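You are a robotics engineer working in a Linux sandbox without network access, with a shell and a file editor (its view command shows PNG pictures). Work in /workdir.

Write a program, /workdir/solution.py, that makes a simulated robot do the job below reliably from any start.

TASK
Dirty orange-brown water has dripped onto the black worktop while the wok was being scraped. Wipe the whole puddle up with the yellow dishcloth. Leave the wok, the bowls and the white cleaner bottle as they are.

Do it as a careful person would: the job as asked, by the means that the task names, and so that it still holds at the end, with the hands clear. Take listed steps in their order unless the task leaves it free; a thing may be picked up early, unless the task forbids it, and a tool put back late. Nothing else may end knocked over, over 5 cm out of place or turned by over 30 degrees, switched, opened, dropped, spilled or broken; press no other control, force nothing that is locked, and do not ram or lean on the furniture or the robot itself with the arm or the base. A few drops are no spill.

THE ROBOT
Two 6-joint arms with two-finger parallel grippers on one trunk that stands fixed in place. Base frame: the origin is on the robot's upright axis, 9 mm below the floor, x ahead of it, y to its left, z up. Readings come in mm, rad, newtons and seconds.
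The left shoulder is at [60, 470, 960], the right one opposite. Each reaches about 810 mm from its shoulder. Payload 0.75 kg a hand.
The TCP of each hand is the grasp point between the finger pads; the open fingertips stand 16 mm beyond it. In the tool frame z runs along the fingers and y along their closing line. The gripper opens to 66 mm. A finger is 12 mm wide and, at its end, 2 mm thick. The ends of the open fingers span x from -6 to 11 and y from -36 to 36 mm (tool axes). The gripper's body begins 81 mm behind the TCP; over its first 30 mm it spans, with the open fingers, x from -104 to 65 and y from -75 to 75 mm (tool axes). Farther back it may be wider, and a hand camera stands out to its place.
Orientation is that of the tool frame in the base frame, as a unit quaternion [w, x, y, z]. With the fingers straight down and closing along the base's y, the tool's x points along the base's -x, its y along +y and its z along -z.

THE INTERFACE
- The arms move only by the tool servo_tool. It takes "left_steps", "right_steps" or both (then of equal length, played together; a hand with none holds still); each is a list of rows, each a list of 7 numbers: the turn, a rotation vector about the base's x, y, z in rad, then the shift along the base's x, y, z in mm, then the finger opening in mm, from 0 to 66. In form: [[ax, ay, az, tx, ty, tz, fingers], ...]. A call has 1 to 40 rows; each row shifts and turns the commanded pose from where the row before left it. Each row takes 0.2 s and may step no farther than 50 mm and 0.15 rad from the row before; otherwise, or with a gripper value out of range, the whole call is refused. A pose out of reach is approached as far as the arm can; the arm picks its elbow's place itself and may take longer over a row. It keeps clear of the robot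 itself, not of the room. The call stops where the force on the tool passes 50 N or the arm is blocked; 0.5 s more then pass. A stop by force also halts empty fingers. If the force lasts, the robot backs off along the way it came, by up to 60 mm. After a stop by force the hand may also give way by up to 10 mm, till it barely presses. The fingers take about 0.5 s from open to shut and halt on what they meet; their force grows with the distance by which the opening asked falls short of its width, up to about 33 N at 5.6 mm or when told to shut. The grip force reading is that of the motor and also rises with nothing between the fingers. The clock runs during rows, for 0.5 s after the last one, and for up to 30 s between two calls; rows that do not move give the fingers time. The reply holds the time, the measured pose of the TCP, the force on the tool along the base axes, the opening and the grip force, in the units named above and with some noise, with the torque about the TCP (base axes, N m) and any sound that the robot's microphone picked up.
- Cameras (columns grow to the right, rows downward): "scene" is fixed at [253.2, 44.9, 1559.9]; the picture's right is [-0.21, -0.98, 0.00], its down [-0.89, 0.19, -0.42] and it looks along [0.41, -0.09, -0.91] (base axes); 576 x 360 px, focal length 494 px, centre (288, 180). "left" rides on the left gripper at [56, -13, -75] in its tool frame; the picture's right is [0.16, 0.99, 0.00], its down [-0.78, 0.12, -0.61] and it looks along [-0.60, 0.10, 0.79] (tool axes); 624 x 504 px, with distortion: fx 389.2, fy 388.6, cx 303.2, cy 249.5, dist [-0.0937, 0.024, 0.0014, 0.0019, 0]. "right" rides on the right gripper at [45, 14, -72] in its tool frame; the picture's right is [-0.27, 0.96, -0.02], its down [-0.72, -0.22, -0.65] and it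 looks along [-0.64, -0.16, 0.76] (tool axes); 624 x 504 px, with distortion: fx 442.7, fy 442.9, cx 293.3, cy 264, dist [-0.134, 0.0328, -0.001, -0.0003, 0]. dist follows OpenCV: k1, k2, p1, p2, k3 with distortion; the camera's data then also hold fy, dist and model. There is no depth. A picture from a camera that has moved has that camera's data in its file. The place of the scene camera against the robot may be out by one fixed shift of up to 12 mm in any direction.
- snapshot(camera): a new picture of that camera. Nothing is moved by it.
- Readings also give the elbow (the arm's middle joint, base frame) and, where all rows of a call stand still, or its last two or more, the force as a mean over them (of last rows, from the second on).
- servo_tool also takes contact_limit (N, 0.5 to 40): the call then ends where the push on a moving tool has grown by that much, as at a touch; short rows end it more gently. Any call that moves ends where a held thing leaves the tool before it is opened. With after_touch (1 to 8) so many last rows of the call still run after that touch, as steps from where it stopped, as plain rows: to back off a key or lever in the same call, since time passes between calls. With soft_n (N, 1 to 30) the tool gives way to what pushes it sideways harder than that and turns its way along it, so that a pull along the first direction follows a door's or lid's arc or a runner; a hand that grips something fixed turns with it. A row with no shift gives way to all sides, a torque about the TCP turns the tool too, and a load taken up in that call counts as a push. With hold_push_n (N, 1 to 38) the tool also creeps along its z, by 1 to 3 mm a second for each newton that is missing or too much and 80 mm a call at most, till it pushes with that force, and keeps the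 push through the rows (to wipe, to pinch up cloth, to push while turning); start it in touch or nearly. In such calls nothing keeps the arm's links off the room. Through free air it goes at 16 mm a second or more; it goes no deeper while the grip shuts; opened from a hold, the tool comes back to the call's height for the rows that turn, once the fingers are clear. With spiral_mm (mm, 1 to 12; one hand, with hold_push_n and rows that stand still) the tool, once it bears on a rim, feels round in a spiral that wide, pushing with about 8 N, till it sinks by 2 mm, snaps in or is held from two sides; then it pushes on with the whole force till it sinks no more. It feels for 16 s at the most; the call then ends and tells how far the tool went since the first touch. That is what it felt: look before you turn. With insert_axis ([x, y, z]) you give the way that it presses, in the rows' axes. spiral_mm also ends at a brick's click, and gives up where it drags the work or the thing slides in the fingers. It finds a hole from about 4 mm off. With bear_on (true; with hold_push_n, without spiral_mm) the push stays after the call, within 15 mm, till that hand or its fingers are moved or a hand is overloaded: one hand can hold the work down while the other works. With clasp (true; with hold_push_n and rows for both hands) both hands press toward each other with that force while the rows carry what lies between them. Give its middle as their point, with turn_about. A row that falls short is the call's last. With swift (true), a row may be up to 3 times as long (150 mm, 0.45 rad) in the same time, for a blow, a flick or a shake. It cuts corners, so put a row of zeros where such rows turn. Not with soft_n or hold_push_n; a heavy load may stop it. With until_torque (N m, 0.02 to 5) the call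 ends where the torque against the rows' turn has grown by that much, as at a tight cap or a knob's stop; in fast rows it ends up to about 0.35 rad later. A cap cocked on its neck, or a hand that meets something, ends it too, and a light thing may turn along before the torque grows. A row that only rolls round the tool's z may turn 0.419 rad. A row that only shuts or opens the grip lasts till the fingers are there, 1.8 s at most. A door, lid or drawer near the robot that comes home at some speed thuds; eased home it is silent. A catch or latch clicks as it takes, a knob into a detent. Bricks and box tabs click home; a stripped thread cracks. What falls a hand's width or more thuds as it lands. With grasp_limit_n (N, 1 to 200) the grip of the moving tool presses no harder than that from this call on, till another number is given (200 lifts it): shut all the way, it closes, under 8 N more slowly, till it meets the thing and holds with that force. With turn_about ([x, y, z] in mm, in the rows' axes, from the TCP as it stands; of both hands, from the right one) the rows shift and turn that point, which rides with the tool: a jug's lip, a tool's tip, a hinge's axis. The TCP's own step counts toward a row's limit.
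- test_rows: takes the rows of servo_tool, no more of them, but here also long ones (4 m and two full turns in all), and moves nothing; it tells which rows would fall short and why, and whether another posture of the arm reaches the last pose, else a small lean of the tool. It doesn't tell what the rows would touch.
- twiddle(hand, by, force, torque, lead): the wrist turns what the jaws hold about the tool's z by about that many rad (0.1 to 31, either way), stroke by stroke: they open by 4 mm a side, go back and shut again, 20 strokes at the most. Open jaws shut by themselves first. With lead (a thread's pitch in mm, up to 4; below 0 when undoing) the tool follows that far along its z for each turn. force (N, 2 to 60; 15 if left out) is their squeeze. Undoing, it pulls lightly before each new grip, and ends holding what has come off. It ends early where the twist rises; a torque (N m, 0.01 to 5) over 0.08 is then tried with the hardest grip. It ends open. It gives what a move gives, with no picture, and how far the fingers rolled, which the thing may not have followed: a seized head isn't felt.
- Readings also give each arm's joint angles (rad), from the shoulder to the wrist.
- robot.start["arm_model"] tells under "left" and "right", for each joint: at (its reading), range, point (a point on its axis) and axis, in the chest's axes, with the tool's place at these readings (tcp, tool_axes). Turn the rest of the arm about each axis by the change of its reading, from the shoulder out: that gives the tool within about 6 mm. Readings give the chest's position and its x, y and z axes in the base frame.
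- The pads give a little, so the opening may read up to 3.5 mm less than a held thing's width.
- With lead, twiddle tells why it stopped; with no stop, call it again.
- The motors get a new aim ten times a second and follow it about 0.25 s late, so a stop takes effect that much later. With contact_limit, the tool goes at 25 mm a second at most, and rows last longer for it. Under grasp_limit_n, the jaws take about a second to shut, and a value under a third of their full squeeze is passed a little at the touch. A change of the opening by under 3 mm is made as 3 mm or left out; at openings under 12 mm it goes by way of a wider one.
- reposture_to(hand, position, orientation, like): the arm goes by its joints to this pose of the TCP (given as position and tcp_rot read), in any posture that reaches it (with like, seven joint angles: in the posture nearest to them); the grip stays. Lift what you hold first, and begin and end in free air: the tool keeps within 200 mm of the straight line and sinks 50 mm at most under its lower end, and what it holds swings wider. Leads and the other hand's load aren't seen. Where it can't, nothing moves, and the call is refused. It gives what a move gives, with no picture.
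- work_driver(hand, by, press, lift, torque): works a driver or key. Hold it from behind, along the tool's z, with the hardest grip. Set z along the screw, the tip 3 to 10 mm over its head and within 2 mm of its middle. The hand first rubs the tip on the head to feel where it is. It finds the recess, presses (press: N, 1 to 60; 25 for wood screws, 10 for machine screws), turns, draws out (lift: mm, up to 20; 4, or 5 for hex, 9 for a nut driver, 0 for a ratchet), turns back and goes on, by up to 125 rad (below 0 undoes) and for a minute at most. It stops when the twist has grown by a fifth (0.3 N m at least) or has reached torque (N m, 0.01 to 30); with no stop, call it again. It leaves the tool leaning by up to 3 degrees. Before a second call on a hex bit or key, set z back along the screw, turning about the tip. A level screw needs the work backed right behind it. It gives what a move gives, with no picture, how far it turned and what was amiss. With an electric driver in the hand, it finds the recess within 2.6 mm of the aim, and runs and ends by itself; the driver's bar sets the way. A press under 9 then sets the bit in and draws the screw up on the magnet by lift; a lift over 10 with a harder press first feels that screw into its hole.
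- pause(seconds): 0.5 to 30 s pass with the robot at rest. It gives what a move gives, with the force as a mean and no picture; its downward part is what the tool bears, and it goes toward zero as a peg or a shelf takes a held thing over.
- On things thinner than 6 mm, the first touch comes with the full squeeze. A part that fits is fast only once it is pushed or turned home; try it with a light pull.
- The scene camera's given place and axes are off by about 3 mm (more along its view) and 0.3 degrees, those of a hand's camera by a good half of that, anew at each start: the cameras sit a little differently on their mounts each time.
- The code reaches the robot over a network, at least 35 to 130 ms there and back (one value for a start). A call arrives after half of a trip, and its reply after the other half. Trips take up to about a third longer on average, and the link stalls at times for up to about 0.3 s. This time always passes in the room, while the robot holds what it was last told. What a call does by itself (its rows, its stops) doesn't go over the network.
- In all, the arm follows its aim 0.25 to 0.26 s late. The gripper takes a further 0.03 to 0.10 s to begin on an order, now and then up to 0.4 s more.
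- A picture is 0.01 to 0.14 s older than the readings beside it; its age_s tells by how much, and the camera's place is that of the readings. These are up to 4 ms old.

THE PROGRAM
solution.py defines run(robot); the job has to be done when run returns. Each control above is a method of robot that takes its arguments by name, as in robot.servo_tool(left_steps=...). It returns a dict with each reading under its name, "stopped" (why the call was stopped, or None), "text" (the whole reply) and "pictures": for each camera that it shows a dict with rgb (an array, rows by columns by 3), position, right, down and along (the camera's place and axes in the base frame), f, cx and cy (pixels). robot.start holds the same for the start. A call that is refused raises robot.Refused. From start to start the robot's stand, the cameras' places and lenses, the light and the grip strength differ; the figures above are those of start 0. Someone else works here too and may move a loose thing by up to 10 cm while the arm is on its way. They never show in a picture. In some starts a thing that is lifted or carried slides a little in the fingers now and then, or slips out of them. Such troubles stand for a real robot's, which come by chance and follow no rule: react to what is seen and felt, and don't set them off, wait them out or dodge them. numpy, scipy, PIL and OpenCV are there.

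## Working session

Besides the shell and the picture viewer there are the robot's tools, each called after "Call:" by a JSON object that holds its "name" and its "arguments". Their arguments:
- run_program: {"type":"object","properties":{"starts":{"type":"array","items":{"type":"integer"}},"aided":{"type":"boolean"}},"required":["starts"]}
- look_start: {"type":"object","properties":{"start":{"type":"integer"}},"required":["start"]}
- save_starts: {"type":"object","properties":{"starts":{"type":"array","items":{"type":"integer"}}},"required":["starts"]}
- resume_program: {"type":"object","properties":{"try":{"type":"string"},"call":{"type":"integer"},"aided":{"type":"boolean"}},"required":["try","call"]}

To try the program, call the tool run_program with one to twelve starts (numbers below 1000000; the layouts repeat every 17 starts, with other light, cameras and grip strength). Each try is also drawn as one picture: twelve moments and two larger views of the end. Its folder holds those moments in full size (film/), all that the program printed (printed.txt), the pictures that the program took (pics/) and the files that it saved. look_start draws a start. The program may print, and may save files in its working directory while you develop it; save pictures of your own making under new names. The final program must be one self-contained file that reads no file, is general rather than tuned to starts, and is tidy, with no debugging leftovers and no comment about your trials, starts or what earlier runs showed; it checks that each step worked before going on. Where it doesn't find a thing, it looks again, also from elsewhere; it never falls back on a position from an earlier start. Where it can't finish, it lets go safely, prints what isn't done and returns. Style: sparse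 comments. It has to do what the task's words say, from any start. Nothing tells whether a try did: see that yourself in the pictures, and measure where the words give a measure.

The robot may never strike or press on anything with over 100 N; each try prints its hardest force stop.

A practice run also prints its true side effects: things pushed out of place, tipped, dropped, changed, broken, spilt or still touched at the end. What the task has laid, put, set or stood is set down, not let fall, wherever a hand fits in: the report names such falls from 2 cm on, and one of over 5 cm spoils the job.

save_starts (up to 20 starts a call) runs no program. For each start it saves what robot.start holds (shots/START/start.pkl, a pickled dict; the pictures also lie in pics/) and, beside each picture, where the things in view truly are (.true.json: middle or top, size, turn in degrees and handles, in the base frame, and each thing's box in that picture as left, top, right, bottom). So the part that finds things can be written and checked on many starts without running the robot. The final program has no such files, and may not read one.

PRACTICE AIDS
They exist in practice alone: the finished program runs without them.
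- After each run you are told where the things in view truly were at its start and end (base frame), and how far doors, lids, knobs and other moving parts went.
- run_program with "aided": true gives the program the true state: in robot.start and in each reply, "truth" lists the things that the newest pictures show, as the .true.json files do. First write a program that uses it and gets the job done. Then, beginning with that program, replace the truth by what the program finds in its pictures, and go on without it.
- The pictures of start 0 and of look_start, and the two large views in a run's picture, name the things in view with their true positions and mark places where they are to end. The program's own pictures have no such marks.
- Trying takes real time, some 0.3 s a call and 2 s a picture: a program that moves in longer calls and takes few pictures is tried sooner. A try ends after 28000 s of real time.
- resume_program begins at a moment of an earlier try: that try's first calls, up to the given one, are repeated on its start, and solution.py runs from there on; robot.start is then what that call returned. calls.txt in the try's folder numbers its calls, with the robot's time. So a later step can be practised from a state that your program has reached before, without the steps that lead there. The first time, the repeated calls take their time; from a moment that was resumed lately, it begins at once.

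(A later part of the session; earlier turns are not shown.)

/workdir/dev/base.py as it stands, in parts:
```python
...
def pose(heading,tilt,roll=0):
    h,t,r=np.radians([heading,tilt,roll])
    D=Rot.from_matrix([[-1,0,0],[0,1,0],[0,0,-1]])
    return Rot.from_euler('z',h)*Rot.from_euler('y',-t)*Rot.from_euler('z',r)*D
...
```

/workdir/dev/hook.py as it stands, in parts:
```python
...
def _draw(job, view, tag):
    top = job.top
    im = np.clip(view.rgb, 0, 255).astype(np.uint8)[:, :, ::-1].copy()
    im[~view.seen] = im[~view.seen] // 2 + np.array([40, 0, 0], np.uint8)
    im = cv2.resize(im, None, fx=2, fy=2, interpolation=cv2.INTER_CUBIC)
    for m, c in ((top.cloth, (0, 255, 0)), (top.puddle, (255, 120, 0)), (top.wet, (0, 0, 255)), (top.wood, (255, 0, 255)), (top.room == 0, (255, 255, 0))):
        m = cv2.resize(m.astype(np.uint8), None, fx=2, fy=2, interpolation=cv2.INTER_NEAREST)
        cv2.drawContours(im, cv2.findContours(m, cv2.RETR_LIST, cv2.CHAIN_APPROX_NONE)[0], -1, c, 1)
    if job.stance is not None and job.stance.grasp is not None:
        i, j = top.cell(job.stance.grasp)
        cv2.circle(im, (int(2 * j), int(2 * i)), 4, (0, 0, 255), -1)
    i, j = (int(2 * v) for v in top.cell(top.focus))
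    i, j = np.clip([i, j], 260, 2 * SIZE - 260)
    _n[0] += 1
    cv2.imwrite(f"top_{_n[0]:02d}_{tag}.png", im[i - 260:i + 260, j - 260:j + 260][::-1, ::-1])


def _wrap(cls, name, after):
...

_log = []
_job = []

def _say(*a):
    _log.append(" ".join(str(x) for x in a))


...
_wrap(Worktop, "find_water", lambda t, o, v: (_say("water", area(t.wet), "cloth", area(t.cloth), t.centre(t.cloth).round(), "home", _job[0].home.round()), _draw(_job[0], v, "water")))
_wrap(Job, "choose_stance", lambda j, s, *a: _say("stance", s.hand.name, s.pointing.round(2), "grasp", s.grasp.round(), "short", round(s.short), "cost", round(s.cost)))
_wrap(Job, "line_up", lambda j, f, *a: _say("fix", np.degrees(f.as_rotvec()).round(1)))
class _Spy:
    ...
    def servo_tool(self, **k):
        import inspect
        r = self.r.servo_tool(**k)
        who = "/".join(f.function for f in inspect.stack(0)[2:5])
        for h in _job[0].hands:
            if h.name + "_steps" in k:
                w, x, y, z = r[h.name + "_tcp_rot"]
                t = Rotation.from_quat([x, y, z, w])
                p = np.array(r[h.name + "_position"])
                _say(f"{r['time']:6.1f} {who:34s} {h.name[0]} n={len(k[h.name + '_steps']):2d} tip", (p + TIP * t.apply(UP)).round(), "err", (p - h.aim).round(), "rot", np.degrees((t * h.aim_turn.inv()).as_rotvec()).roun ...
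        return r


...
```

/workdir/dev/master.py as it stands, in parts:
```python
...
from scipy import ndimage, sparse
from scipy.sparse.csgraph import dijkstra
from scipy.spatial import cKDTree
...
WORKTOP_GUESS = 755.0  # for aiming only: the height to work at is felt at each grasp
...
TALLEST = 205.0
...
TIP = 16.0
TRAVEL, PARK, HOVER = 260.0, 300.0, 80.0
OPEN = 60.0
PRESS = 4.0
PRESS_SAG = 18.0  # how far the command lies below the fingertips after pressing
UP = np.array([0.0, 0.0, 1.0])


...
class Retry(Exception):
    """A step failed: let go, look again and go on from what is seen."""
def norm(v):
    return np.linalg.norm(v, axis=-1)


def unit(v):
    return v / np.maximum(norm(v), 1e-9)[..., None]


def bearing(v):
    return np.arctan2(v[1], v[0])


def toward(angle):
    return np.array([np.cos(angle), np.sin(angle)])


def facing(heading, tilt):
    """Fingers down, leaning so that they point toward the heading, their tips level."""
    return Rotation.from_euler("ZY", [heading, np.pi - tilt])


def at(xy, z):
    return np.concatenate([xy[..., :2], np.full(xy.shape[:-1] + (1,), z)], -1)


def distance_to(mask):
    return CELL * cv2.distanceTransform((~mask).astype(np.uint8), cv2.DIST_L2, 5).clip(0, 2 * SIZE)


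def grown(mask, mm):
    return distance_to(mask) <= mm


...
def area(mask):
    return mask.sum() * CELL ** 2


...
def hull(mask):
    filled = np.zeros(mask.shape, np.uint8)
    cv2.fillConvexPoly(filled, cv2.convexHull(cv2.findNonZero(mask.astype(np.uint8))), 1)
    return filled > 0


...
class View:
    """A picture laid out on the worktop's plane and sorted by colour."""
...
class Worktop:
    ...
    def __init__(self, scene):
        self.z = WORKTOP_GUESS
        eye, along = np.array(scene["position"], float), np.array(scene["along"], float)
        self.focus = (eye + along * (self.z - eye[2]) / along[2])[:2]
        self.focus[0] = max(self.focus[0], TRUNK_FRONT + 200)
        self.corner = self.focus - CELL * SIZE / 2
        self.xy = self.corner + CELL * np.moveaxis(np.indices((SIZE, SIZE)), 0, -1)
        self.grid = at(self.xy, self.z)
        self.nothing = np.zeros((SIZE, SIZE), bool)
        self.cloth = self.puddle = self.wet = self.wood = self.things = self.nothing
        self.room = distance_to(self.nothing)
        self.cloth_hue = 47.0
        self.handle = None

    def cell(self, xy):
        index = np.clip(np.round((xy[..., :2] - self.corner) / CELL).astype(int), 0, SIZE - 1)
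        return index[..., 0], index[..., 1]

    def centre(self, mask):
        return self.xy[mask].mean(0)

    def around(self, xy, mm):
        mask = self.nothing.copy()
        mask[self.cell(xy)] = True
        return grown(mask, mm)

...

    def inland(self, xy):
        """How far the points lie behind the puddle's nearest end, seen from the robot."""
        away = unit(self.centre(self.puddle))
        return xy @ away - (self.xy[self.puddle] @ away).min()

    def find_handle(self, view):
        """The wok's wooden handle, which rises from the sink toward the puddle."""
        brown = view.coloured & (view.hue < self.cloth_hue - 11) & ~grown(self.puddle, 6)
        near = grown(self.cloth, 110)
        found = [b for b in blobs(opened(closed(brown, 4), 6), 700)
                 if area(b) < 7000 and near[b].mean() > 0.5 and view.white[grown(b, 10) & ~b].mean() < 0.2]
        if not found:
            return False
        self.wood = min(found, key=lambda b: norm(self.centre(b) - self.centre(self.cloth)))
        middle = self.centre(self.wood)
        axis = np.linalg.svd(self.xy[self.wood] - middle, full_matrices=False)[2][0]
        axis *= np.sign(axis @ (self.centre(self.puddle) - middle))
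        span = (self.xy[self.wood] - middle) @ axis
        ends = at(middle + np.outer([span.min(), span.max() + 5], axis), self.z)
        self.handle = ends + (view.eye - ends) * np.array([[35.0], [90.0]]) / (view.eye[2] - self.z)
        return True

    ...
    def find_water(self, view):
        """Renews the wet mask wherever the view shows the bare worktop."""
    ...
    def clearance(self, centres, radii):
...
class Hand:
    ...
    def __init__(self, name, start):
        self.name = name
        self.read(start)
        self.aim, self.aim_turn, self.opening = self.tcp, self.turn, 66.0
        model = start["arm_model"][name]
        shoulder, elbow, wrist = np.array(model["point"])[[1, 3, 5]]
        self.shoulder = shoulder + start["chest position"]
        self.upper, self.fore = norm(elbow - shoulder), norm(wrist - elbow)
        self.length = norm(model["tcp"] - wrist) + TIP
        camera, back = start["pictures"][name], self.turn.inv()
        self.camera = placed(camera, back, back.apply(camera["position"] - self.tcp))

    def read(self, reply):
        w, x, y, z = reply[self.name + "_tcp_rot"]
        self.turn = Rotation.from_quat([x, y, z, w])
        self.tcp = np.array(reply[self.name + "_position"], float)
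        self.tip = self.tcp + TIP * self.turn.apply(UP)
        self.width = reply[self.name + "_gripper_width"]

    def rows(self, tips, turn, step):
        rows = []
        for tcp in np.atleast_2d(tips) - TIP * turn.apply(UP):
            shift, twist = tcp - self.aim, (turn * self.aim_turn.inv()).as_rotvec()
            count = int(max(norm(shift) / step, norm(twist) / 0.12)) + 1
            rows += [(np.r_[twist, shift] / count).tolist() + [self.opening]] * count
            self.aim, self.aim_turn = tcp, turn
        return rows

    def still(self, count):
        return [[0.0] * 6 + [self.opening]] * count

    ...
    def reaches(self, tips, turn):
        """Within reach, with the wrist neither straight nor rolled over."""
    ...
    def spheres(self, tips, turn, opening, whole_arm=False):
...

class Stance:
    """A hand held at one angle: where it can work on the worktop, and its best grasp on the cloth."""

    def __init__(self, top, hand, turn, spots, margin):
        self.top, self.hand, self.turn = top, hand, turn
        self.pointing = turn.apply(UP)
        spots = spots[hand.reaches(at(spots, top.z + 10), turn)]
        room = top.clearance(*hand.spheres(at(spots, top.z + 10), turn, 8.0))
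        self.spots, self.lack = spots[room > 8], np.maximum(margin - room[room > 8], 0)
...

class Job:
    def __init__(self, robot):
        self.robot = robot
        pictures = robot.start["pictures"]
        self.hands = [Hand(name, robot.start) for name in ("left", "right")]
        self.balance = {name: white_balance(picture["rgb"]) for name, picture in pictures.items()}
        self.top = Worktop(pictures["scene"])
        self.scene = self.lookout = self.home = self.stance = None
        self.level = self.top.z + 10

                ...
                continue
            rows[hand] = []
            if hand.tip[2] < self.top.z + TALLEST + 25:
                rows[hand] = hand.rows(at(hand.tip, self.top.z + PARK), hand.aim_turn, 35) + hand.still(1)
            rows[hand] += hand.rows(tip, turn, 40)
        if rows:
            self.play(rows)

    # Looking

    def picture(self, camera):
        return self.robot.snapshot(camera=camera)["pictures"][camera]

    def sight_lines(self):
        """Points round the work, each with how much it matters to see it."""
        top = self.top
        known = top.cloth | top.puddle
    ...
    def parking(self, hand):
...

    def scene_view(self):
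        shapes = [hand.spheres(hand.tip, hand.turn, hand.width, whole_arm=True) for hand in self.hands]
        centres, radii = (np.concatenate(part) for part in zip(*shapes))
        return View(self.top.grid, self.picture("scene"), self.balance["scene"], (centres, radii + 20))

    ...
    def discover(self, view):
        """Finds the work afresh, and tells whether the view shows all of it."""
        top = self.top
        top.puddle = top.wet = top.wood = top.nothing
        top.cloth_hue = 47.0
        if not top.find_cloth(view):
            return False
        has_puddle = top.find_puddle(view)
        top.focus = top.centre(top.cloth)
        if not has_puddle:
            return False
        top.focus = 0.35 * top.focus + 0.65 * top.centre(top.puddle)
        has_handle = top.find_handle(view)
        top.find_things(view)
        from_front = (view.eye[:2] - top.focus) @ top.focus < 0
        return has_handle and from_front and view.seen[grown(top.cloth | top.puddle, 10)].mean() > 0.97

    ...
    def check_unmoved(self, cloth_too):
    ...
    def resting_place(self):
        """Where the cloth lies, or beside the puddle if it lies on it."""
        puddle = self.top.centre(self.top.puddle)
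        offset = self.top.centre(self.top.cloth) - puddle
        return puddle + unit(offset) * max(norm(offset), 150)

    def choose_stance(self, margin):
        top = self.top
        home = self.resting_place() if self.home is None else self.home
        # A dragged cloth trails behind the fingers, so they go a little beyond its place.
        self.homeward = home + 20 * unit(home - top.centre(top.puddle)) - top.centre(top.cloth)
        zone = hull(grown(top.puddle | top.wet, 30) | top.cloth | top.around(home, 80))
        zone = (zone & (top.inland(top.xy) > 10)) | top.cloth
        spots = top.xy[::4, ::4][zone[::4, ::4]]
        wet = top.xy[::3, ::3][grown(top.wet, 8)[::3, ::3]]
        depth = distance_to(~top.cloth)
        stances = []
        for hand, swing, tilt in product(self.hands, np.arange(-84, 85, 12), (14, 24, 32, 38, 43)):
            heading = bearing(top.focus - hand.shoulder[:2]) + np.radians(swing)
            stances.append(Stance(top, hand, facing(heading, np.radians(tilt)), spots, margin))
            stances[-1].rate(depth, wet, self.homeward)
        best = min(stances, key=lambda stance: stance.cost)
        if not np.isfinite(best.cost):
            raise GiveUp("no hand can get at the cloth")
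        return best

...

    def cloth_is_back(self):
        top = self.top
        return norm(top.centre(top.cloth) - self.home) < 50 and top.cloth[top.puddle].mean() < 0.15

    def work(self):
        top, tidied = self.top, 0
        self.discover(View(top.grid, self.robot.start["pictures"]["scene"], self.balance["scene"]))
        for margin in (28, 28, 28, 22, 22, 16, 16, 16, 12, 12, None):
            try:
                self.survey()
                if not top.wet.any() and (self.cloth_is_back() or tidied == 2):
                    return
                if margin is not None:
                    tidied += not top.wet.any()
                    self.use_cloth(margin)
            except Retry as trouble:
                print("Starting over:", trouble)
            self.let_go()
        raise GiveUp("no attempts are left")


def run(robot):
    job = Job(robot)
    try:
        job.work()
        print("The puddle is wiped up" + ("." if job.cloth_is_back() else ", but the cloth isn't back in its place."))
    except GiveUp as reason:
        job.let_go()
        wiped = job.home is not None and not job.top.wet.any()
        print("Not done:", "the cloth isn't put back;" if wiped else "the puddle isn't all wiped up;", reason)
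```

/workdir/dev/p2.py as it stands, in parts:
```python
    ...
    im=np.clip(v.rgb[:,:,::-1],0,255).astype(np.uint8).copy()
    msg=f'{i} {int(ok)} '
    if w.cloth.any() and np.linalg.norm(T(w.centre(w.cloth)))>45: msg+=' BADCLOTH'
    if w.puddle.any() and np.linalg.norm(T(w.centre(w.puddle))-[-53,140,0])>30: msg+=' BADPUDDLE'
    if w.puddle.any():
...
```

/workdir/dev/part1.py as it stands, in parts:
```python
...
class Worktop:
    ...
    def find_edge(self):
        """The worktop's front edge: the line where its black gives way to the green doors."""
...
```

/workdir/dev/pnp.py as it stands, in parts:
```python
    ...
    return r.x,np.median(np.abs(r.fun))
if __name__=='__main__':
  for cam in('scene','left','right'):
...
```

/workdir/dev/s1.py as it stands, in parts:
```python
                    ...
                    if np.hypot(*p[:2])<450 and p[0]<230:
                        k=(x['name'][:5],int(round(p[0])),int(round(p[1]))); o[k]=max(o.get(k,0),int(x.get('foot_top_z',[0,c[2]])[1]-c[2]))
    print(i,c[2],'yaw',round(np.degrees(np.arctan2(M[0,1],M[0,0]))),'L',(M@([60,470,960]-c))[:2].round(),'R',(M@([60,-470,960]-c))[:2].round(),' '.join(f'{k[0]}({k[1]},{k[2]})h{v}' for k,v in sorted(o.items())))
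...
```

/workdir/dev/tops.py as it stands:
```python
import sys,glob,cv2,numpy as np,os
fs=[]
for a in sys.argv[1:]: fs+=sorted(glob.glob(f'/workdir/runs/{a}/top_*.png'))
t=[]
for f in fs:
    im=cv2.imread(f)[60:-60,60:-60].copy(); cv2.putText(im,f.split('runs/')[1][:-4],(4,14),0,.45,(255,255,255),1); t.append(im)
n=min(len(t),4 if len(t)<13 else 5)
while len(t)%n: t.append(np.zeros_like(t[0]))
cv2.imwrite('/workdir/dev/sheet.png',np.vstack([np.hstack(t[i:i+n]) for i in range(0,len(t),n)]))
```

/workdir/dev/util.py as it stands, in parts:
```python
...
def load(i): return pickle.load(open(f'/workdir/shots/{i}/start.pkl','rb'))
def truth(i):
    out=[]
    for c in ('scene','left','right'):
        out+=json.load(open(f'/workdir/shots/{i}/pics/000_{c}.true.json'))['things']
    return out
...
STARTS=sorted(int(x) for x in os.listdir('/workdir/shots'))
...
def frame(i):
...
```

```bash
cd /workdir && cp dev/master.py dev/solution_v2.py && python3 - <<'EOF'
s=open('/workdir/dev/master.py').read()
def between(a,b,new):
    global s
    i=s.index(a); j=s.index(b,i)
    s=s[:i]+new+s[j:]
def rep(a,b):
    global s
    assert s.count(a)==1,(a,s.count(a))
    s=s.replace(a,b)
rep("from scipy.sparse.csgraph import dijkstra","from scipy.sparse.csgraph import connected_components, dijkstra")
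rep("PRESS_SAG = 18.0","PRESS_SAG = 11.0")
rep('''UP = np.array([0.0, 0.0, 1.0])
''','''SPACING, SWING, LEAN = 10.0, np.radians(12), np.radians(7)  # steps between planned poses
TILTS = np.radians(43) - LEAN * np.arange(5)
UP = np.array([0.0, 0.0, 1.0])
''')
rep('''def distance_to(mask):''','''def way_out(tips, turn):
    """From the worktop back along the fingers, then up over everything."""
    back = -turn.apply(UP)
    high = at(tips + (HOVER + 40) * back, WORKTOP_GUESS + TRAVEL)
    return np.stack([tips, tips + HOVER / 2 * back, tips + HOVER * back, (tips + HOVER * back + high) / 2, high])


def distance_to(mask):''')
rep("        self.handle = None\n","        self.handle = self.inward = self.along = None\n")
between("    def inland(self, xy):","    def find_handle",'''    def find_edge(self, view):
        """The direction of the worktop's front edge: the clearest straight line just before the puddle."""
        middle = self.centre(self.puddle)

        def clarity(angle):
            inward, along = toward(angle), toward(angle + np.pi / 2)
            fronts = (self.xy[self.puddle] @ inward).min() - np.arange(14, 56, 2)
            lines = fronts[:, None, None] * inward + (middle @ along + np.arange(-160, 161, 4))[:, None] * along
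            inner, outer = self.cell(lines + 3 * inward), self.cell(lines - 3 * inward)
            contrast = (view.rgb[inner] - view.rgb[outer]) * (view.seen[inner] & view.seen[outer])[..., None]
            return norm(contrast.clip(-8, 8).mean(1)).max()

        angle = max(bearing(middle) + np.radians(np.arange(-40, 41)), key=clarity)
        self.inward, along = toward(angle), toward(angle + np.pi / 2)
        self.along = along * np.sign(along @ (middle - self.centre(self.cloth)))

    def inland(self, xy):
        """How far the points lie behind the puddle's front end."""
        return xy @ self.inward - (self.xy[self.puddle] @ self.inward).min()

''')
between("    def rows(self, tips, turn, step):","    def still(",'''    def rows(self, tip, turn, step):
        tcp = tip - TIP * turn.apply(UP)
        shift, twist = tcp - self.aim, (turn * self.aim_turn.inv()).as_rotvec()
        count = int(max(norm(shift) / step, norm(twist) / 0.12)) + 1
        self.aim, self.aim_turn = tcp, turn
        return [(np.r_[twist, shift] / count).tolist() + [self.opening]] * count

    def rows_along(self, poses, z, step):
        return [row for pose in poses for row in self.rows(at(pose, z), facing(*pose[2:]), step)]

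''')
between("class Stance:","class Job:",'''class Roadmap:
    """The poses (x, y, heading, tilt) in which one hand can work on the worktop, and the ways between them."""

    SCALE = SPACING / np.array([SPACING, SPACING, SWING, LEAN])

    def __init__(self, top, hand, spots, margin):
        self.top, self.hand = top, hand
        found = []
        for swing, tilt in product(SWING * np.arange(-9, 10), TILTS):
            heading = bearing(top.focus - hand.shoulder[:2]) + swing
            turn = facing(heading, tilt)
            way = way_out(at(spots, top.z + 15), turn)
            way = way[:, hand.reaches(way, turn).all(0)]
            room = np.minimum(top.clearance(*hand.spheres(way[0], turn, 8.0)),
                              top.clearance(*hand.spheres(way[1:], turn, OPEN)).min(0))
            found.append(np.column_stack([way[0, :, :2], np.tile([heading, tilt], (len(room), 1)), room])[room > 10])
        found = np.vstack(found)
        self.poses, self.room = found[:, :4], found[:, 4]
        self.linked = self.free = np.zeros(len(found), bool)
        if len(found):
            points, lack = self.poses * self.SCALE, np.maximum(margin - self.room, 0)
            a, b = cKDTree(points).query_pairs(1.5 * SPACING, output_type="ndarray").T
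            effort = norm(points[a] - points[b]) * (1 + 0.15 * (lack[a] + lack[b]))
            self.graph = sparse.csr_matrix((effort, (a, b)), shape=(len(points),) * 2)
            groups = connected_components(self.graph, directed=False)[1]
            self.linked = groups == np.bincount(groups).argmax()
            self.free = self.linked & (lack == 0)

    def shortfall(self, points):
        return cKDTree(np.unique(self.poses[self.free, :2], axis=0)).query(points)[0]

    def best_grasp(self, homeward):
        """The cost and the pose of the best pinch: well inside the cloth and clear of everything."""
        top, xy = self.top, self.poses[:, :2]
        depth = distance_to(~top.cloth)
        on_cloth = self.linked & (depth[top.cell(xy)] > min(18, 0.6 * depth.max()))
        if not (on_cloth.any() and self.free.any()):
            return np.inf, None
        poses, xy = self.poses[on_cloth], xy[on_cloth]
        side = OPEN / 2 * toward(poses[:, 2] + np.pi / 2).T
        footing = np.minimum(depth[top.cell(xy + side)], depth[top.cell(xy - side)])
        cost = (2 * np.maximum(28 - self.room[on_cloth], 0) - np.minimum(footing, 22)
                - 0.7 * np.minimum(depth[top.cell(xy)], 45) + 0.4 * self.shortfall(xy + homeward)
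                + 0.08 * norm(xy - top.focus) + 30 * np.sin(poses[:, 3]) ** 2)
        return cost.min(), poses[cost.argmin()]

    def route(self, start, goal, step):
        """Evenly spaced poses from the start to the free pose nearest the goal, which is a pose or a place."""
        first = np.where(self.linked, norm((self.poses - start) * self.SCALE), np.inf).argmin()
        effort, before = dijkstra(self.graph, directed=False, indices=first, return_predecessors=True)
        miss = norm((self.poses[:, :len(goal)] - goal) * [1, 1, 20, 20][:len(goal)])
        chain = [np.where(self.free, miss + 0.15 * effort + 12 * np.sin(self.poses[:, 3]) ** 2, np.inf).argmin()]
        while chain[-1] != first:
            chain.append(before[chain[-1]])
        path = np.vstack([start, self.poses[chain[-2::-1] or chain]])
        run_up = np.r_[0, np.cumsum(norm(np.diff(path, axis=0) * self.SCALE))]
        marks = np.linspace(0, run_up[-1], int(run_up[-1] / step) + 2)[1:]
        return np.column_stack([np.interp(marks, run_up, column) for column in path.T])


''')
between("        self.scene = self.lookout = self.home","    # Looking",'''        self.scene = self.lookout = self.home = None
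        self.hand = self.roadmap = self.pose = None
        self.level = self.top.z + 10
        self.wipes = 0

    # Moving

    def play(self, rows, may_stop=False, **options):
        """Plays each hand's rows and tells why they were stopped, if they were."""
        count, stopped = max(map(len, rows.values())), None
        rows = {hand: steps + hand.still(count - len(steps)) for hand, steps in rows.items()}
        for first in range(0, count, 40):
            part = {hand.name + "_steps": steps[first:first + 40] for hand, steps in rows.items()}
            try:
                reply = self.robot.servo_tool(**part, **options)
            except self.robot.Refused as refusal:
                stopped = str(refusal)
                break
            for hand in self.hands:
                hand.read(reply)
            stopped = reply["stopped"] or ("a pose is out of reach" if "out of reach" in reply["text"] else None)
            if stopped:
                break
        if not stopped and any(norm(hand.tcp - hand.aim) > 70 for hand in rows):
            stopped = "the arm didn't follow"
        if stopped:
            for hand in rows:
                hand.aim = hand.tcp
                hand.aim_turn = hand.aim_turn if "contact_limit" in options else hand.turn
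            if not may_stop:
                raise Retry(stopped)
        return stopped

    def move(self, rows, **options):
        return self.play({self.hand: rows}, **options)

    def press(self, rows):
        self.move(rows, hold_push_n=PRESS, insert_axis=[0, 0, -1])
        self.hand.aim = at(self.hand.aim, self.hand.tcp[2] - PRESS_SAG)

    def rise(self, hand):
        """Rows that take a hand up, drawing it in as far as its reach demands."""
        homeward = at(unit((hand.shoulder - hand.tip)[:2]), 0)
        tips = at(hand.tip, self.top.z + TRAVEL + 15) + np.arange(0, 121, 20)[:, None] * homeward
        reached = hand.reaches(tips, hand.turn)
        return hand.rows(tips[reached.argmax() if reached.any() else 2], hand.aim_turn, 35) + hand.still(1)

    def travel(self, poses):
        """Takes hands to poses high over the worktop."""
        rows = {}
        for hand, (tip, turn) in poses.items():
            hand.opening = 66.0
            if norm(tip - hand.tip) > 25 or (turn * hand.turn.inv()).magnitude() > 0.1:
                rows[hand] = self.rise(hand) if hand.tip[2] < self.top.z + TALLEST + 25 else []
                rows[hand] += hand.rows(tip, turn, 40)
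        if rows:
            self.play(rows)

''')
rep('''    def scene_view(self):''','''    def scene_view(self, allowance=20):''')
rep("(centres, radii + 20))","(centres, radii + allowance))")
rep('''        has_handle = top.find_handle(view)
''','''        top.find_edge(view)
        has_handle = top.find_handle(view)
''')
between("    def choose_stance(self, margin):","    def cloth_is_back",'''    def plan(self, margin):
        """Chooses the hand, and gives the poses in which it takes the cloth and leaves it."""
        top = self.top
        home = self.resting_place() if self.home is None else self.home
        # A dragged cloth trails behind the fingers, so they go a little beyond its place.
        homeward = home + 22 * unit(home - top.centre(top.puddle)) - top.centre(top.cloth)
        zone = hull(grown(top.puddle | top.wet, 55) | top.cloth | top.around(home, 80))
        zone = (zone & (top.inland(top.xy) > 8)) | (top.cloth & (top.inland(top.xy) > -12))
        marks = SPACING * np.arange(-40, 41)
        front = top.focus + (12 - top.inland(top.focus)) * top.inward
        spots = (front + marks[:, None, None] * top.inward + marks[:, None] * top.along).reshape(-1, 2)
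        to_cover = top.xy[::3, ::3][(grown(top.wet, 15) & zone)[::3, ::3]]
        options = []
        for hand in self.hands:
            roadmap = Roadmap(top, hand, spots[zone[top.cell(spots)]], margin)
            cost, grasp = roadmap.best_grasp(homeward)
            if grasp is not None:
                gaps = roadmap.shortfall(to_cover) if len(to_cover) else np.zeros(1)
                options.append((cost + 1.5 * gaps.mean() + 0.3 * gaps.max(), roadmap, grasp))
        if not options:
            raise Retry("no hand can get at the cloth")
        _, self.roadmap, grasp = min(options, key=lambda option: option[0])
        return grasp, grasp + [*homeward, 0, 0]

    def strokes(self):
        """Ends of strokes over the water: its middle, then lane by lane from back to front, and the middle again."""
        top = self.top
        length, width = top.xy[top.wet] @ top.along, top.xy[top.wet] @ top.inward
        middle, half = (width.min() + width.max()) / 2 + 5, max(np.ptp(width) / 2 - 10, 20)
        lanes = middle + np.linspace(half, -half, 2 * int(np.ceil(half / 40)))
        span = [length.min() - 25, length.max() + 40]
        return [lane * top.inward + end * top.along for count, lane in enumerate([middle, *lanes, middle])
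                for end in (span[::-1] if count % 2 else span)]

    # Working

    def check_grip(self):
        if self.hand.width < 1.2:
            raise Retry("the cloth isn't in the fingers")

    def bear_down(self):
        hand = self.hand
        for _ in range(7):
            before = hand.tip[2]
            self.press(hand.still(4))
            if hand.tip[2] < self.top.z - 25:
                break
            if before - hand.tip[2] < 1.5 and hand.tip[2] < self.level + 25:
                self.level = hand.tip[2]
                return
        raise Retry("the fingers didn't come down on the worktop")

    def take_cloth(self, grasp):
        hand, turn = self.roadmap.hand, facing(*grasp[2:])
        above, _, hover, _, high = way_out(at(grasp, self.level + 10), turn)
        self.travel({other: self.parking(other) for other in self.hands if other is not hand})
        self.hand, self.pose, hand.opening = hand, grasp, OPEN
        self.move(hand.rows(high, turn, 40) + hand.still(1) + hand.rows(hover, turn, 30))
        if norm(hand.tip - hover) > 14:
            hand.aim = hand.aim + 0.7 * (hand.tip - hover)
            self.move(hand.rows(hover, turn, 15))
        if norm(hand.tip - hover) > 25:
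            raise Retry("the hand didn't get to the cloth")
        self.check_unmoved(cloth_too=True)
        self.move(hand.rows(above, turn, 10))
        self.move(hand.rows(above - 25 * UP, turn, 5), contact_limit=8, may_stop=True)
        self.bear_down()
        if self.home is None:
            self.home = self.resting_place()
        hand.opening = 0.0
        self.press(hand.still(3))
        self.check_grip()

    def slide(self, goal):
        """Eases the pressure and draws the cloth along the worktop."""
        hand, path = self.hand, self.roadmap.route(self.pose, goal, 12)
        self.move(hand.rows_along([self.pose], self.level + 26, 20) + hand.rows_along(path, self.level + 18, 20)
                  + hand.rows_along(path[-1:], self.level - 6, 12))
        self.pose = path[-1]
        self.check_grip()

    def rub(self, goal, step):
        """Presses the cloth along to the goal, and makes up for what friction holds the hand back by."""
        hand, path = self.hand, self.roadmap.route(self.pose, goal, step)
        self.press(hand.rows_along(path, hand.tip[2] - PRESS_SAG, 10))
        self.pose = path[-1]
        self.check_grip()
        lag = self.pose[:2] - hand.tip[:2]
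        if hand.tip[2] < self.level - 16 or norm(lag) > 45:
            raise Retry("the hand left its stroke")
        if norm(lag) > 10:
            self.press(hand.rows_along([self.pose + [*lag, 0, 0]], hand.tip[2] - PRESS_SAG, 8))

    def wipe(self):
        top, ends = self.top, self.strokes()
        self.check_unmoved(cloth_too=False)
        self.slide(ends[0])
        self.bear_down()
        passed = [self.hand.tip]
        for count, end in enumerate(ends[1:]):
            self.rub(end, 8 if count else 6)
            passed.append(self.hand.tip)
        top.wet = top.wet & ~hull(top.around(np.array(passed), 40))
        self.wipes += 1

    def let_go(self):
        hand = self.hand
        if hand is None:
            return
        if hand.opening == 0:
            hand.opening = 45.0
            self.move(hand.still(2), may_stop=True)
        _, _, hover, _, high = way_out(hand.tip, hand.aim_turn)
        if hover[2] < high[2]:
            self.move(hand.rows(hover, hand.aim_turn, 20) + hand.rows(high + 20 * UP, hand.aim_turn, 35), may_stop=True)
        self.hand = None

    def use_cloth(self, margin):
        top = self.top
        grasp, rest = self.plan(margin)
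        self.take_cloth(grasp)
        if self.is_dry():
            self.slide(rest)
        elif (self.roadmap.shortfall(top.xy[top.wet]).max() > 60
              and norm(top.centre(top.cloth) - top.centre(top.wet)) > 110):
            # This hand can't cover the water: bring the cloth to where the other can take it.
            self.slide(top.centre(top.wet))
        else:
            for _ in range(2):
                self.wipe()
                self.slide(rest)
                if self.lookout is None:
                    top.find_water(self.scene_view(allowance=-8))
                if self.is_dry():
                    break

    def is_dry(self):
        """A speck that outlasts several wipes is taken for a mark in the worktop."""
        return area(self.top.wet) <= 20 * max(self.wipes - 2, 0)

''')
rep("if not top.wet.any() and (self.cloth_is_back()","if self.is_dry() and (self.cloth_is_back()")
rep("tidied += not top.wet.any()","tidied += self.is_dry()")
rep("job.home is not None and not job.top.wet.any()","job.home is not None and job.is_dry()")
open('/workdir/dev/master.py','w').write(s)

h=open('/workdir/dev/hook.py').read()
h=h.replace('''    if job.stance is not None and job.stance.grasp is not None:
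        i, j = top.cell(job.stance.grasp)
        cv2.circle(im, (int(2 * j), int(2 * i)), 4, (0, 0, 255), -1)
''','''    for p in _tips:
        i, j = top.cell(p)
        cv2.circle(im, (int(2 * j), int(2 * i)), 1, (255, 255, 255), -1)
    del _tips[:]
''').replace("_log = []","_log = []\n_tips = []")
i=h.index('_wrap(Job, "choose_stance"'); j=h.index('\n',i)
h=h[:i]+'''_wrap(Job, "plan", lambda j, g, *a: _say("plan", j.roadmap.hand.name, g[0][:2].round(), np.degrees(g[0][2:]).round(), "inward", np.degrees(bearing(j.top.inward)).round()))
_wrap(Job, "press", lambda j, o, *a: _tips.append(j.hand.tip))'''+h[j:]
h=h.replace('''"w", r[h.name + "_gripper_width"], r["stopped"] or "")''','''"w", r[h.name + "_gripper_width"], "ht", np.degrees([bearing(t.apply(UP)), np.arccos(-t.apply(UP)[2])]).round(), r["stopped"] or "", [l for l in r["text"].split("\\n") if "reach" in l or "sound" in l] or "")''')
open('/workdir/dev/hook.py','w').write(h)
EOF
cat > dev/p3.py <<'EOF'
from util import *
import sys,time
import master as S
from multiprocessing import Pool
class Fake:
    def __init__(s,st): s.start=st
def things(i):
    out={}
    for k in STARTS:
        if k%17==i%17:
            for t in truth(k):
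                if 'size' in t and 'foot_top_z' in t and ('bowl' in t['name'] or 'cleaner' in t['name']): out[(t['name'],tuple(np.round(np.array(t['centre'])/6)))]=t
    return list(out.values())
def true_gap(th,C,R):
    best=(1e9,'')
    for t in th:
        c=np.array(t['centre']); z0,z1=t['foot_top_z']; d=C[...,:2]-c[:2]
        if 'bottle' in t['name']:
            a=np.radians(t['yaw']); l=np.abs(d@S.toward(a)); w=d@S.toward(a+np.pi/2); h=np.hypot(np.maximum(l-16,0),w)-34
        else: h=np.linalg.norm(d,axis=-1)-t['size'][0]/2; z0=z0+(20 if 'bowl' in t['name'] else 0)
        g=np.hypot(np.maximum(h,0),np.maximum(np.maximum(C[...,2]-z1,z0-C[...,2]),0))-R
        best=min(best,(g.min(),t['name'][:12]))
    return best
def one(i):
    cv2.setNumThreads(1)
    s=load(i); c,M=frame(i); p=s['pictures']['scene']; t0=time.process_time()
    J=S.Job(Fake(s)); w=J.top; v=S.View(w.grid,p,J.balance['scene'])
    T=lambda q:(M@(np.r_[q[:2],c[2]]-c))[:2]
    ok=J.discover(v); t1=time.process_time()
    im=np.clip(v.rgb[:,:,::-1],0,255).astype(np.uint8).copy()
    msg=f'{i} {int(ok)} '
    if w.cloth.any() and np.linalg.norm(T(w.centre(w.cloth)))>45: msg+=' BADCLOTH'
    if w.puddle.any() and np.linalg.norm(T(w.centre(w.puddle))-[-53,140])>30: msg+=' BADPUDDLE'
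    if w.puddle.any():
        n=S.bearing(M[0]); P=lambda q:'(%d,%d,%d,%d)'%(*T(q),np.degrees(q[2]-n),np.degrees(q[3])+.5)
        msg+=f'edge {np.degrees(S.bearing(w.inward)-n):.0f} '
        try:
            g,rest=J.plan(28); rm=J.roadmap
            short=rm.shortfall(w.xy[w.wet]).max()
            msg+=f'{rm.hand.name[0]} short {short:.0f} grasp {P(g)} '
            cv2.circle(im,tuple(int(a) for a in w.cell(g)[::-1]),3,(0,0,255),-1)
            q=g; th=things(i); gap=(1e9,'')
            for k,e in enumerate(J.strokes()+[rest]):
                r=np.vstack([q,rm.route(q,e,8)]); q=r[-1]
                if k in(1,2,3,5): msg+=P(q)
                for x in r: gap=min(gap,true_gap(th,*rm.hand.spheres(S.at(x,c[2]+5),S.facing(*x[2:]),8.,True)))
                cv2.polylines(im,[np.array(w.cell(r)).T[:,::-1].astype(np.int32).copy()],False,(255,80,0),1)
            msg+=f' gap {gap[0]:.0f} {gap[1]}'
        except (S.GiveUp,S.Retry) as e: msg+=str(e)
    for m,col in((w.cloth,(0,255,0)),(w.wood,(0,0,255)),(w.room==0,(255,0,255))):
        cv2.drawContours(im,cv2.findContours(m.astype(np.uint8),cv2.RETR_LIST,1)[0],-1,col,1)
    msg+=f' {t1-t0:.1f} {time.process_time()-t1:.1f}s'
    a,b=w.cell(c+np.array([0,120,0])@M)
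    im=cv2.getRectSubPix(im,(280,200),(float(b),float(a)))[::-1,::-1].copy(); cv2.putText(im,str(i),(3,15),0,0.6,(0,0,255),2)
    return msg,im
if __name__=='__main__':
    sel=[int(a) for a in sys.argv[1:]] or STARTS
    with Pool(4) as pool: res=pool.map(one,sel)
    for m,_ in res: print(m)
    ims=[r[1] for r in res]
    while len(ims)%6: ims.append(ims[0]*0)
    cv2.imwrite('sheet.png',np.vstack([np.hstack(ims[k:k+6]) for k in range(0,len(ims),6)]))
EOF
cd dev; nproc; OMP_NUM_THREADS=1 OPENBLAS_NUM_THREADS=1 python3 p3.py $(seq 0 29)
```

```text
2
0 1 edge 1 r short 84 grasp (-43,-15,12,29) (-75,113,48,43)(-75,113,48,43)(-45,74,24,43)(-75,113,48,43) gap 93 rose-pattern 0.2 0.3s
1 1 edge 0 r short 12 grasp (-46,-10,1,43) (-57,219,49,43)(-47,219,49,43)(-36,59,-10,43)(-87,219,49,36) gap 21 pot cleaner  0.2 0.8s
2 0 edge 4 r short 12 grasp (7,30,66,15) (-65,226,66,43)(-35,228,66,43)(-23,58,66,15)(-95,224,54,43) gap -5 rose-pattern 0.2 0.8s
3 1 edge 1 r short 14 grasp (-34,-10,17,36) (-57,219,65,43)(-57,219,65,43)(-25,89,5,43)(-77,228,65,43) gap 30 rose-pattern 0.2 0.8s
4 1 edge 1 l short 13 grasp (-47,-8,-7,36) (-60,211,16,43)(-30,202,40,43)(-18,72,-19,43)(-80,221,-7,43) gap 35 rose-pattern 0.2 0.7s
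5 1 edge 0 r short 13 grasp (-52,-5,-9,36) (-54,234,26,22)(-24,234,26,36)(-23,74,-33,43)(-84,233,2,22) gap 60 pot cleaner  0.2 0.6s
6 1 edge -0 r short 13 grasp (-38,-16,19,36) (-47,223,31,36)(-17,223,31,43)(-28,63,-16,43)(-77,223,43,22) gap 25 rose-pattern 0.2 0.9s
7 1 edge 1 l short 12 grasp (-45,-3,-3,43) (-59,236,32,43)(-29,226,32,43)(-27,76,-27,36)(-89,235,20,36) gap 29 pot cleaner  0.2 0.9s
8 1 edge 0 r short 16 grasp (-37,-15,13,36) (-49,234,37,29)(-19,235,25,43)(-27,74,-10,43)(-79,224,49,22) gap 30 rose-pattern 0.2 0.8s
9 1 edge 3 l short 13 grasp (-43,0,-3,43) (-53,230,56,43)(-33,221,44,43)(-27,91,-15,36)(-83,228,44,43) gap 27 rose-pattern 0.2 0.8s
10 1 edge 1 r short 13 grasp (-45,-10,5,43) (-58,218,17,29)(-28,229,17,36)(-26,69,-30,43)(-88,218,29,22) gap 32 rose-pattern 0.2 0.9s
11 1 edge -0 l short 13 grasp (-57,-11,-11,36) (-57,228,-11,22)(-27,228,12,29)(-27,68,-23,43)(-87,228,-23,15) gap 30 pot cleaner  0.2 0.6s
12 1 edge 2 r short 13 grasp (-38,0,9,43) (-56,229,93,43)(-26,230,81,43)(-31,79,-14,43)(-86,228,45,43) gap -21 rose-pattern 0.2 0.9s
13 1 edge 0 r short 12 grasp (-46,-25,18,29) (-56,214,30,29)(-26,214,30,29)(-26,54,-29,43)(-86,214,42,22) gap 7 rose-pattern 0.2 0.9s
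14 1 edge -1 l short 13 grasp (-42,-11,1,43) (-48,218,1,43)(-38,208,13,43)(-20,67,-22,43)(-78,218,-10,36) gap 41 rose-pattern 0.2 0.8s
15 1 edge 1 r short 12 grasp (-44,-21,18,36) (-58,207,42,43)(-48,208,54,36)(-26,68,-17,43)(-88,217,90,43) gap 23 rose-pattern 0.2 0.8s
16 1 edge 1 l short 15 grasp (-43,-7,1,43) (-56,222,1,29)(-26,222,1,36)(-24,62,-22,43)(-86,222,-46,15) gap -9 pot cleaner  0.2 0.8s
17 1 edge 2 r short 78 grasp (-44,-20,12,29) (-78,118,48,43)(-78,118,48,43)(-46,69,24,43)(-78,118,48,43) gap 97 rose-pattern 0.2 0.3s
18 0  BADCLOTHedge 0 r short 13 grasp (29,27,36,22) (-50,217,48,43)(-30,207,48,43)(-20,67,48,29)(-80,227,48,43) gap 22 plain rice b 0.1 0.6s
19 1 edge 3 l short 13 grasp (-40,6,-5,43) (-54,245,42,43)(-34,246,54,43)(-24,87,-29,36)(-83,234,30,36) gap 8 rose-pattern 0.2 0.9s
20 1 edge 0 r short 12 grasp (-41,-9,5,36) (-53,210,53,43)(-43,210,53,43)(-22,70,-6,43)(-83,220,53,43) gap 34 rose-pattern 0.2 0.8s
21 1 edge 0 l short 13 grasp (-9,38,-17,43) (-50,227,-17,22)(-10,228,6,22)(-19,68,-29,36)(-80,227,-29,15) gap -21 pot cleaner  0.2 0.6s
22 1 edge 1 r short 12 grasp (-45,-7,27,29) (-48,242,15,29)(-18,242,27,36)(-16,82,-20,43)(-78,241,3,22) gap 51 pot cleaner  0.2 0.6s
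23 1 edge 0 r short 13 grasp (-47,-9,8,43) (-58,220,32,29)(-28,221,32,36)(-27,61,-27,43)(-88,220,44,22) gap 22 rose-pattern 0.2 0.9s
24 1 edge 0 l short 12 grasp (-40,-5,-3,43) (-51,234,-3,15)(-21,234,8,15)(-20,74,-15,43)(-81,234,-15,15) gap -21 pot cleaner  0.2 0.8s
25 1 edge -0 r short 12 grasp (-46,-20,13,36) (-55,229,25,29)(-25,229,25,36)(-35,69,-22,43)(-85,230,49,22) gap 32 rose-pattern 0.1 0.8s
26 1 edge -1 l short 13 grasp (-47,0,6,36) (-44,209,18,36)(-34,209,18,43)(-36,79,-5,43)(-74,210,42,15) gap 8 pot cleaner  0.2 0.8s
27 1 edge 1 r short 12 grasp (-50,-10,6,43) (-63,219,18,29)(-33,220,18,36)(-31,70,-17,43)(-93,219,30,22) gap 39 rose-pattern 0.2 0.8s
28 1 edge 0 l short 13 grasp (-37,2,-9,43) (-48,242,-9,22)(-18,242,2,29)(-17,82,-33,36)(-78,242,-33,15) gap -3 pot cleaner  0.2 0.6s
29 1 edge 1 r short 13 grasp (-33,-22,19,36) (-47,226,43,29)(-17,227,31,36)(-24,67,-16,43)(-77,226,31,29) gap -7 pot cleaner  0.1 0.8s
```

View /workdir/dev/sheet.png

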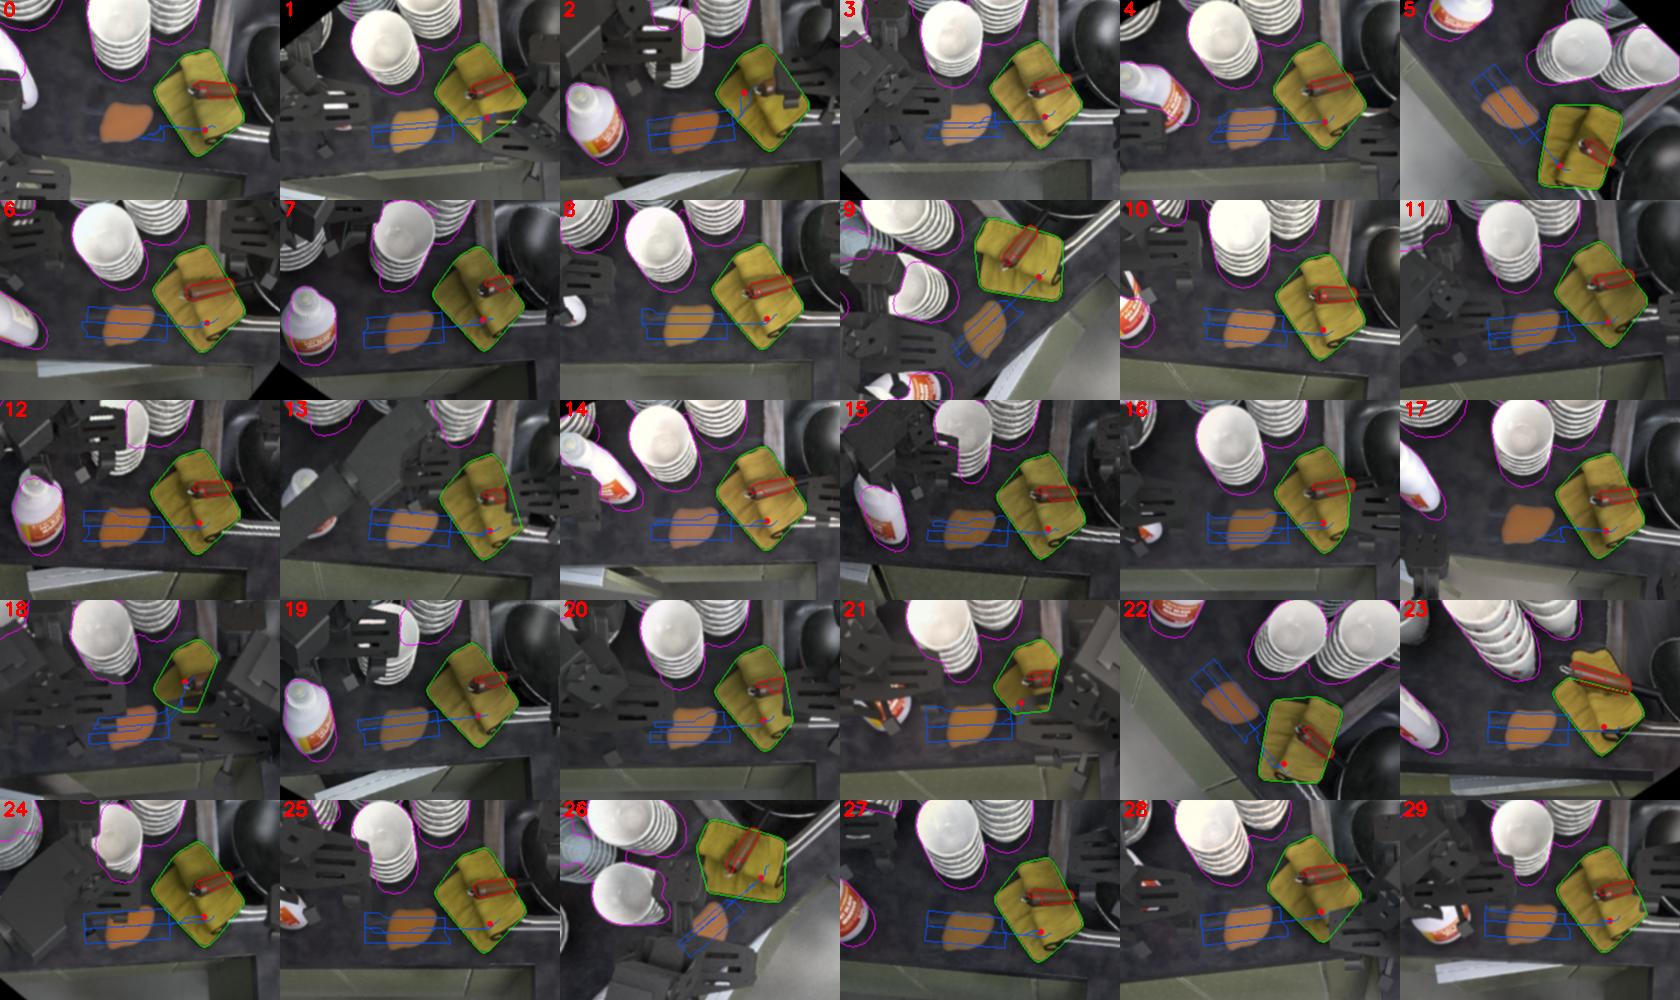

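```bash
cd /workdir && grep -h -E "^(fix|discover|water|stance)" runs/012_start{33,75,88}/log.txt; sed -i 's/im=cv2.imread(f)\[60:-60,60:-60\].copy()/im=cv2.resize(cv2.imread(f),(380,380),interpolation=cv2.INTER_AREA)/' dev/tops.py; python3 dev/tops.py 012_start33 012_start75 012_start88
```

```text
discover False cloth 13676.0 puddle 0.0
discover False cloth 13756.0 puddle 0.0
discover False cloth 13716.0 puddle 0.0
fix [ 1.6  0.8 -4.6]
discover True cloth 25512.0 puddle 6356.0
stance left [ 0.67 -0.12 -0.73] grasp [444. -49.] short 20 cost -12
water 0.0 cloth 16244.0 [500. -20.] home [503. -44.]
discover False cloth 20000.0 puddle 0.0
discover False cloth 20260.0 puddle 0.0
discover False cloth 20260.0 puddle 0.0
fix [ 3.8 -0.7 -3.8]
discover True cloth 23064.0 puddle 5916.0
stance left [ 0.68  0.   -0.73] grasp [412. -31.] short 21 cost -13
water 0.0 cloth 16324.0 [427.  -3.] home [461. -21.]
discover False cloth 20524.0 puddle 0.0
discover False cloth 20756.0 puddle 0.0
discover False cloth 20752.0 puddle 0.0
fix [ 0.5  1.  -2.5]
discover True cloth 24808.0 puddle 6080.0
stance left [ 0.67 -0.15 -0.73] grasp [428. -71.] short 22 cost -9
water 0.0 cloth 16436.0 [467. -53.] home [486. -63.]
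```

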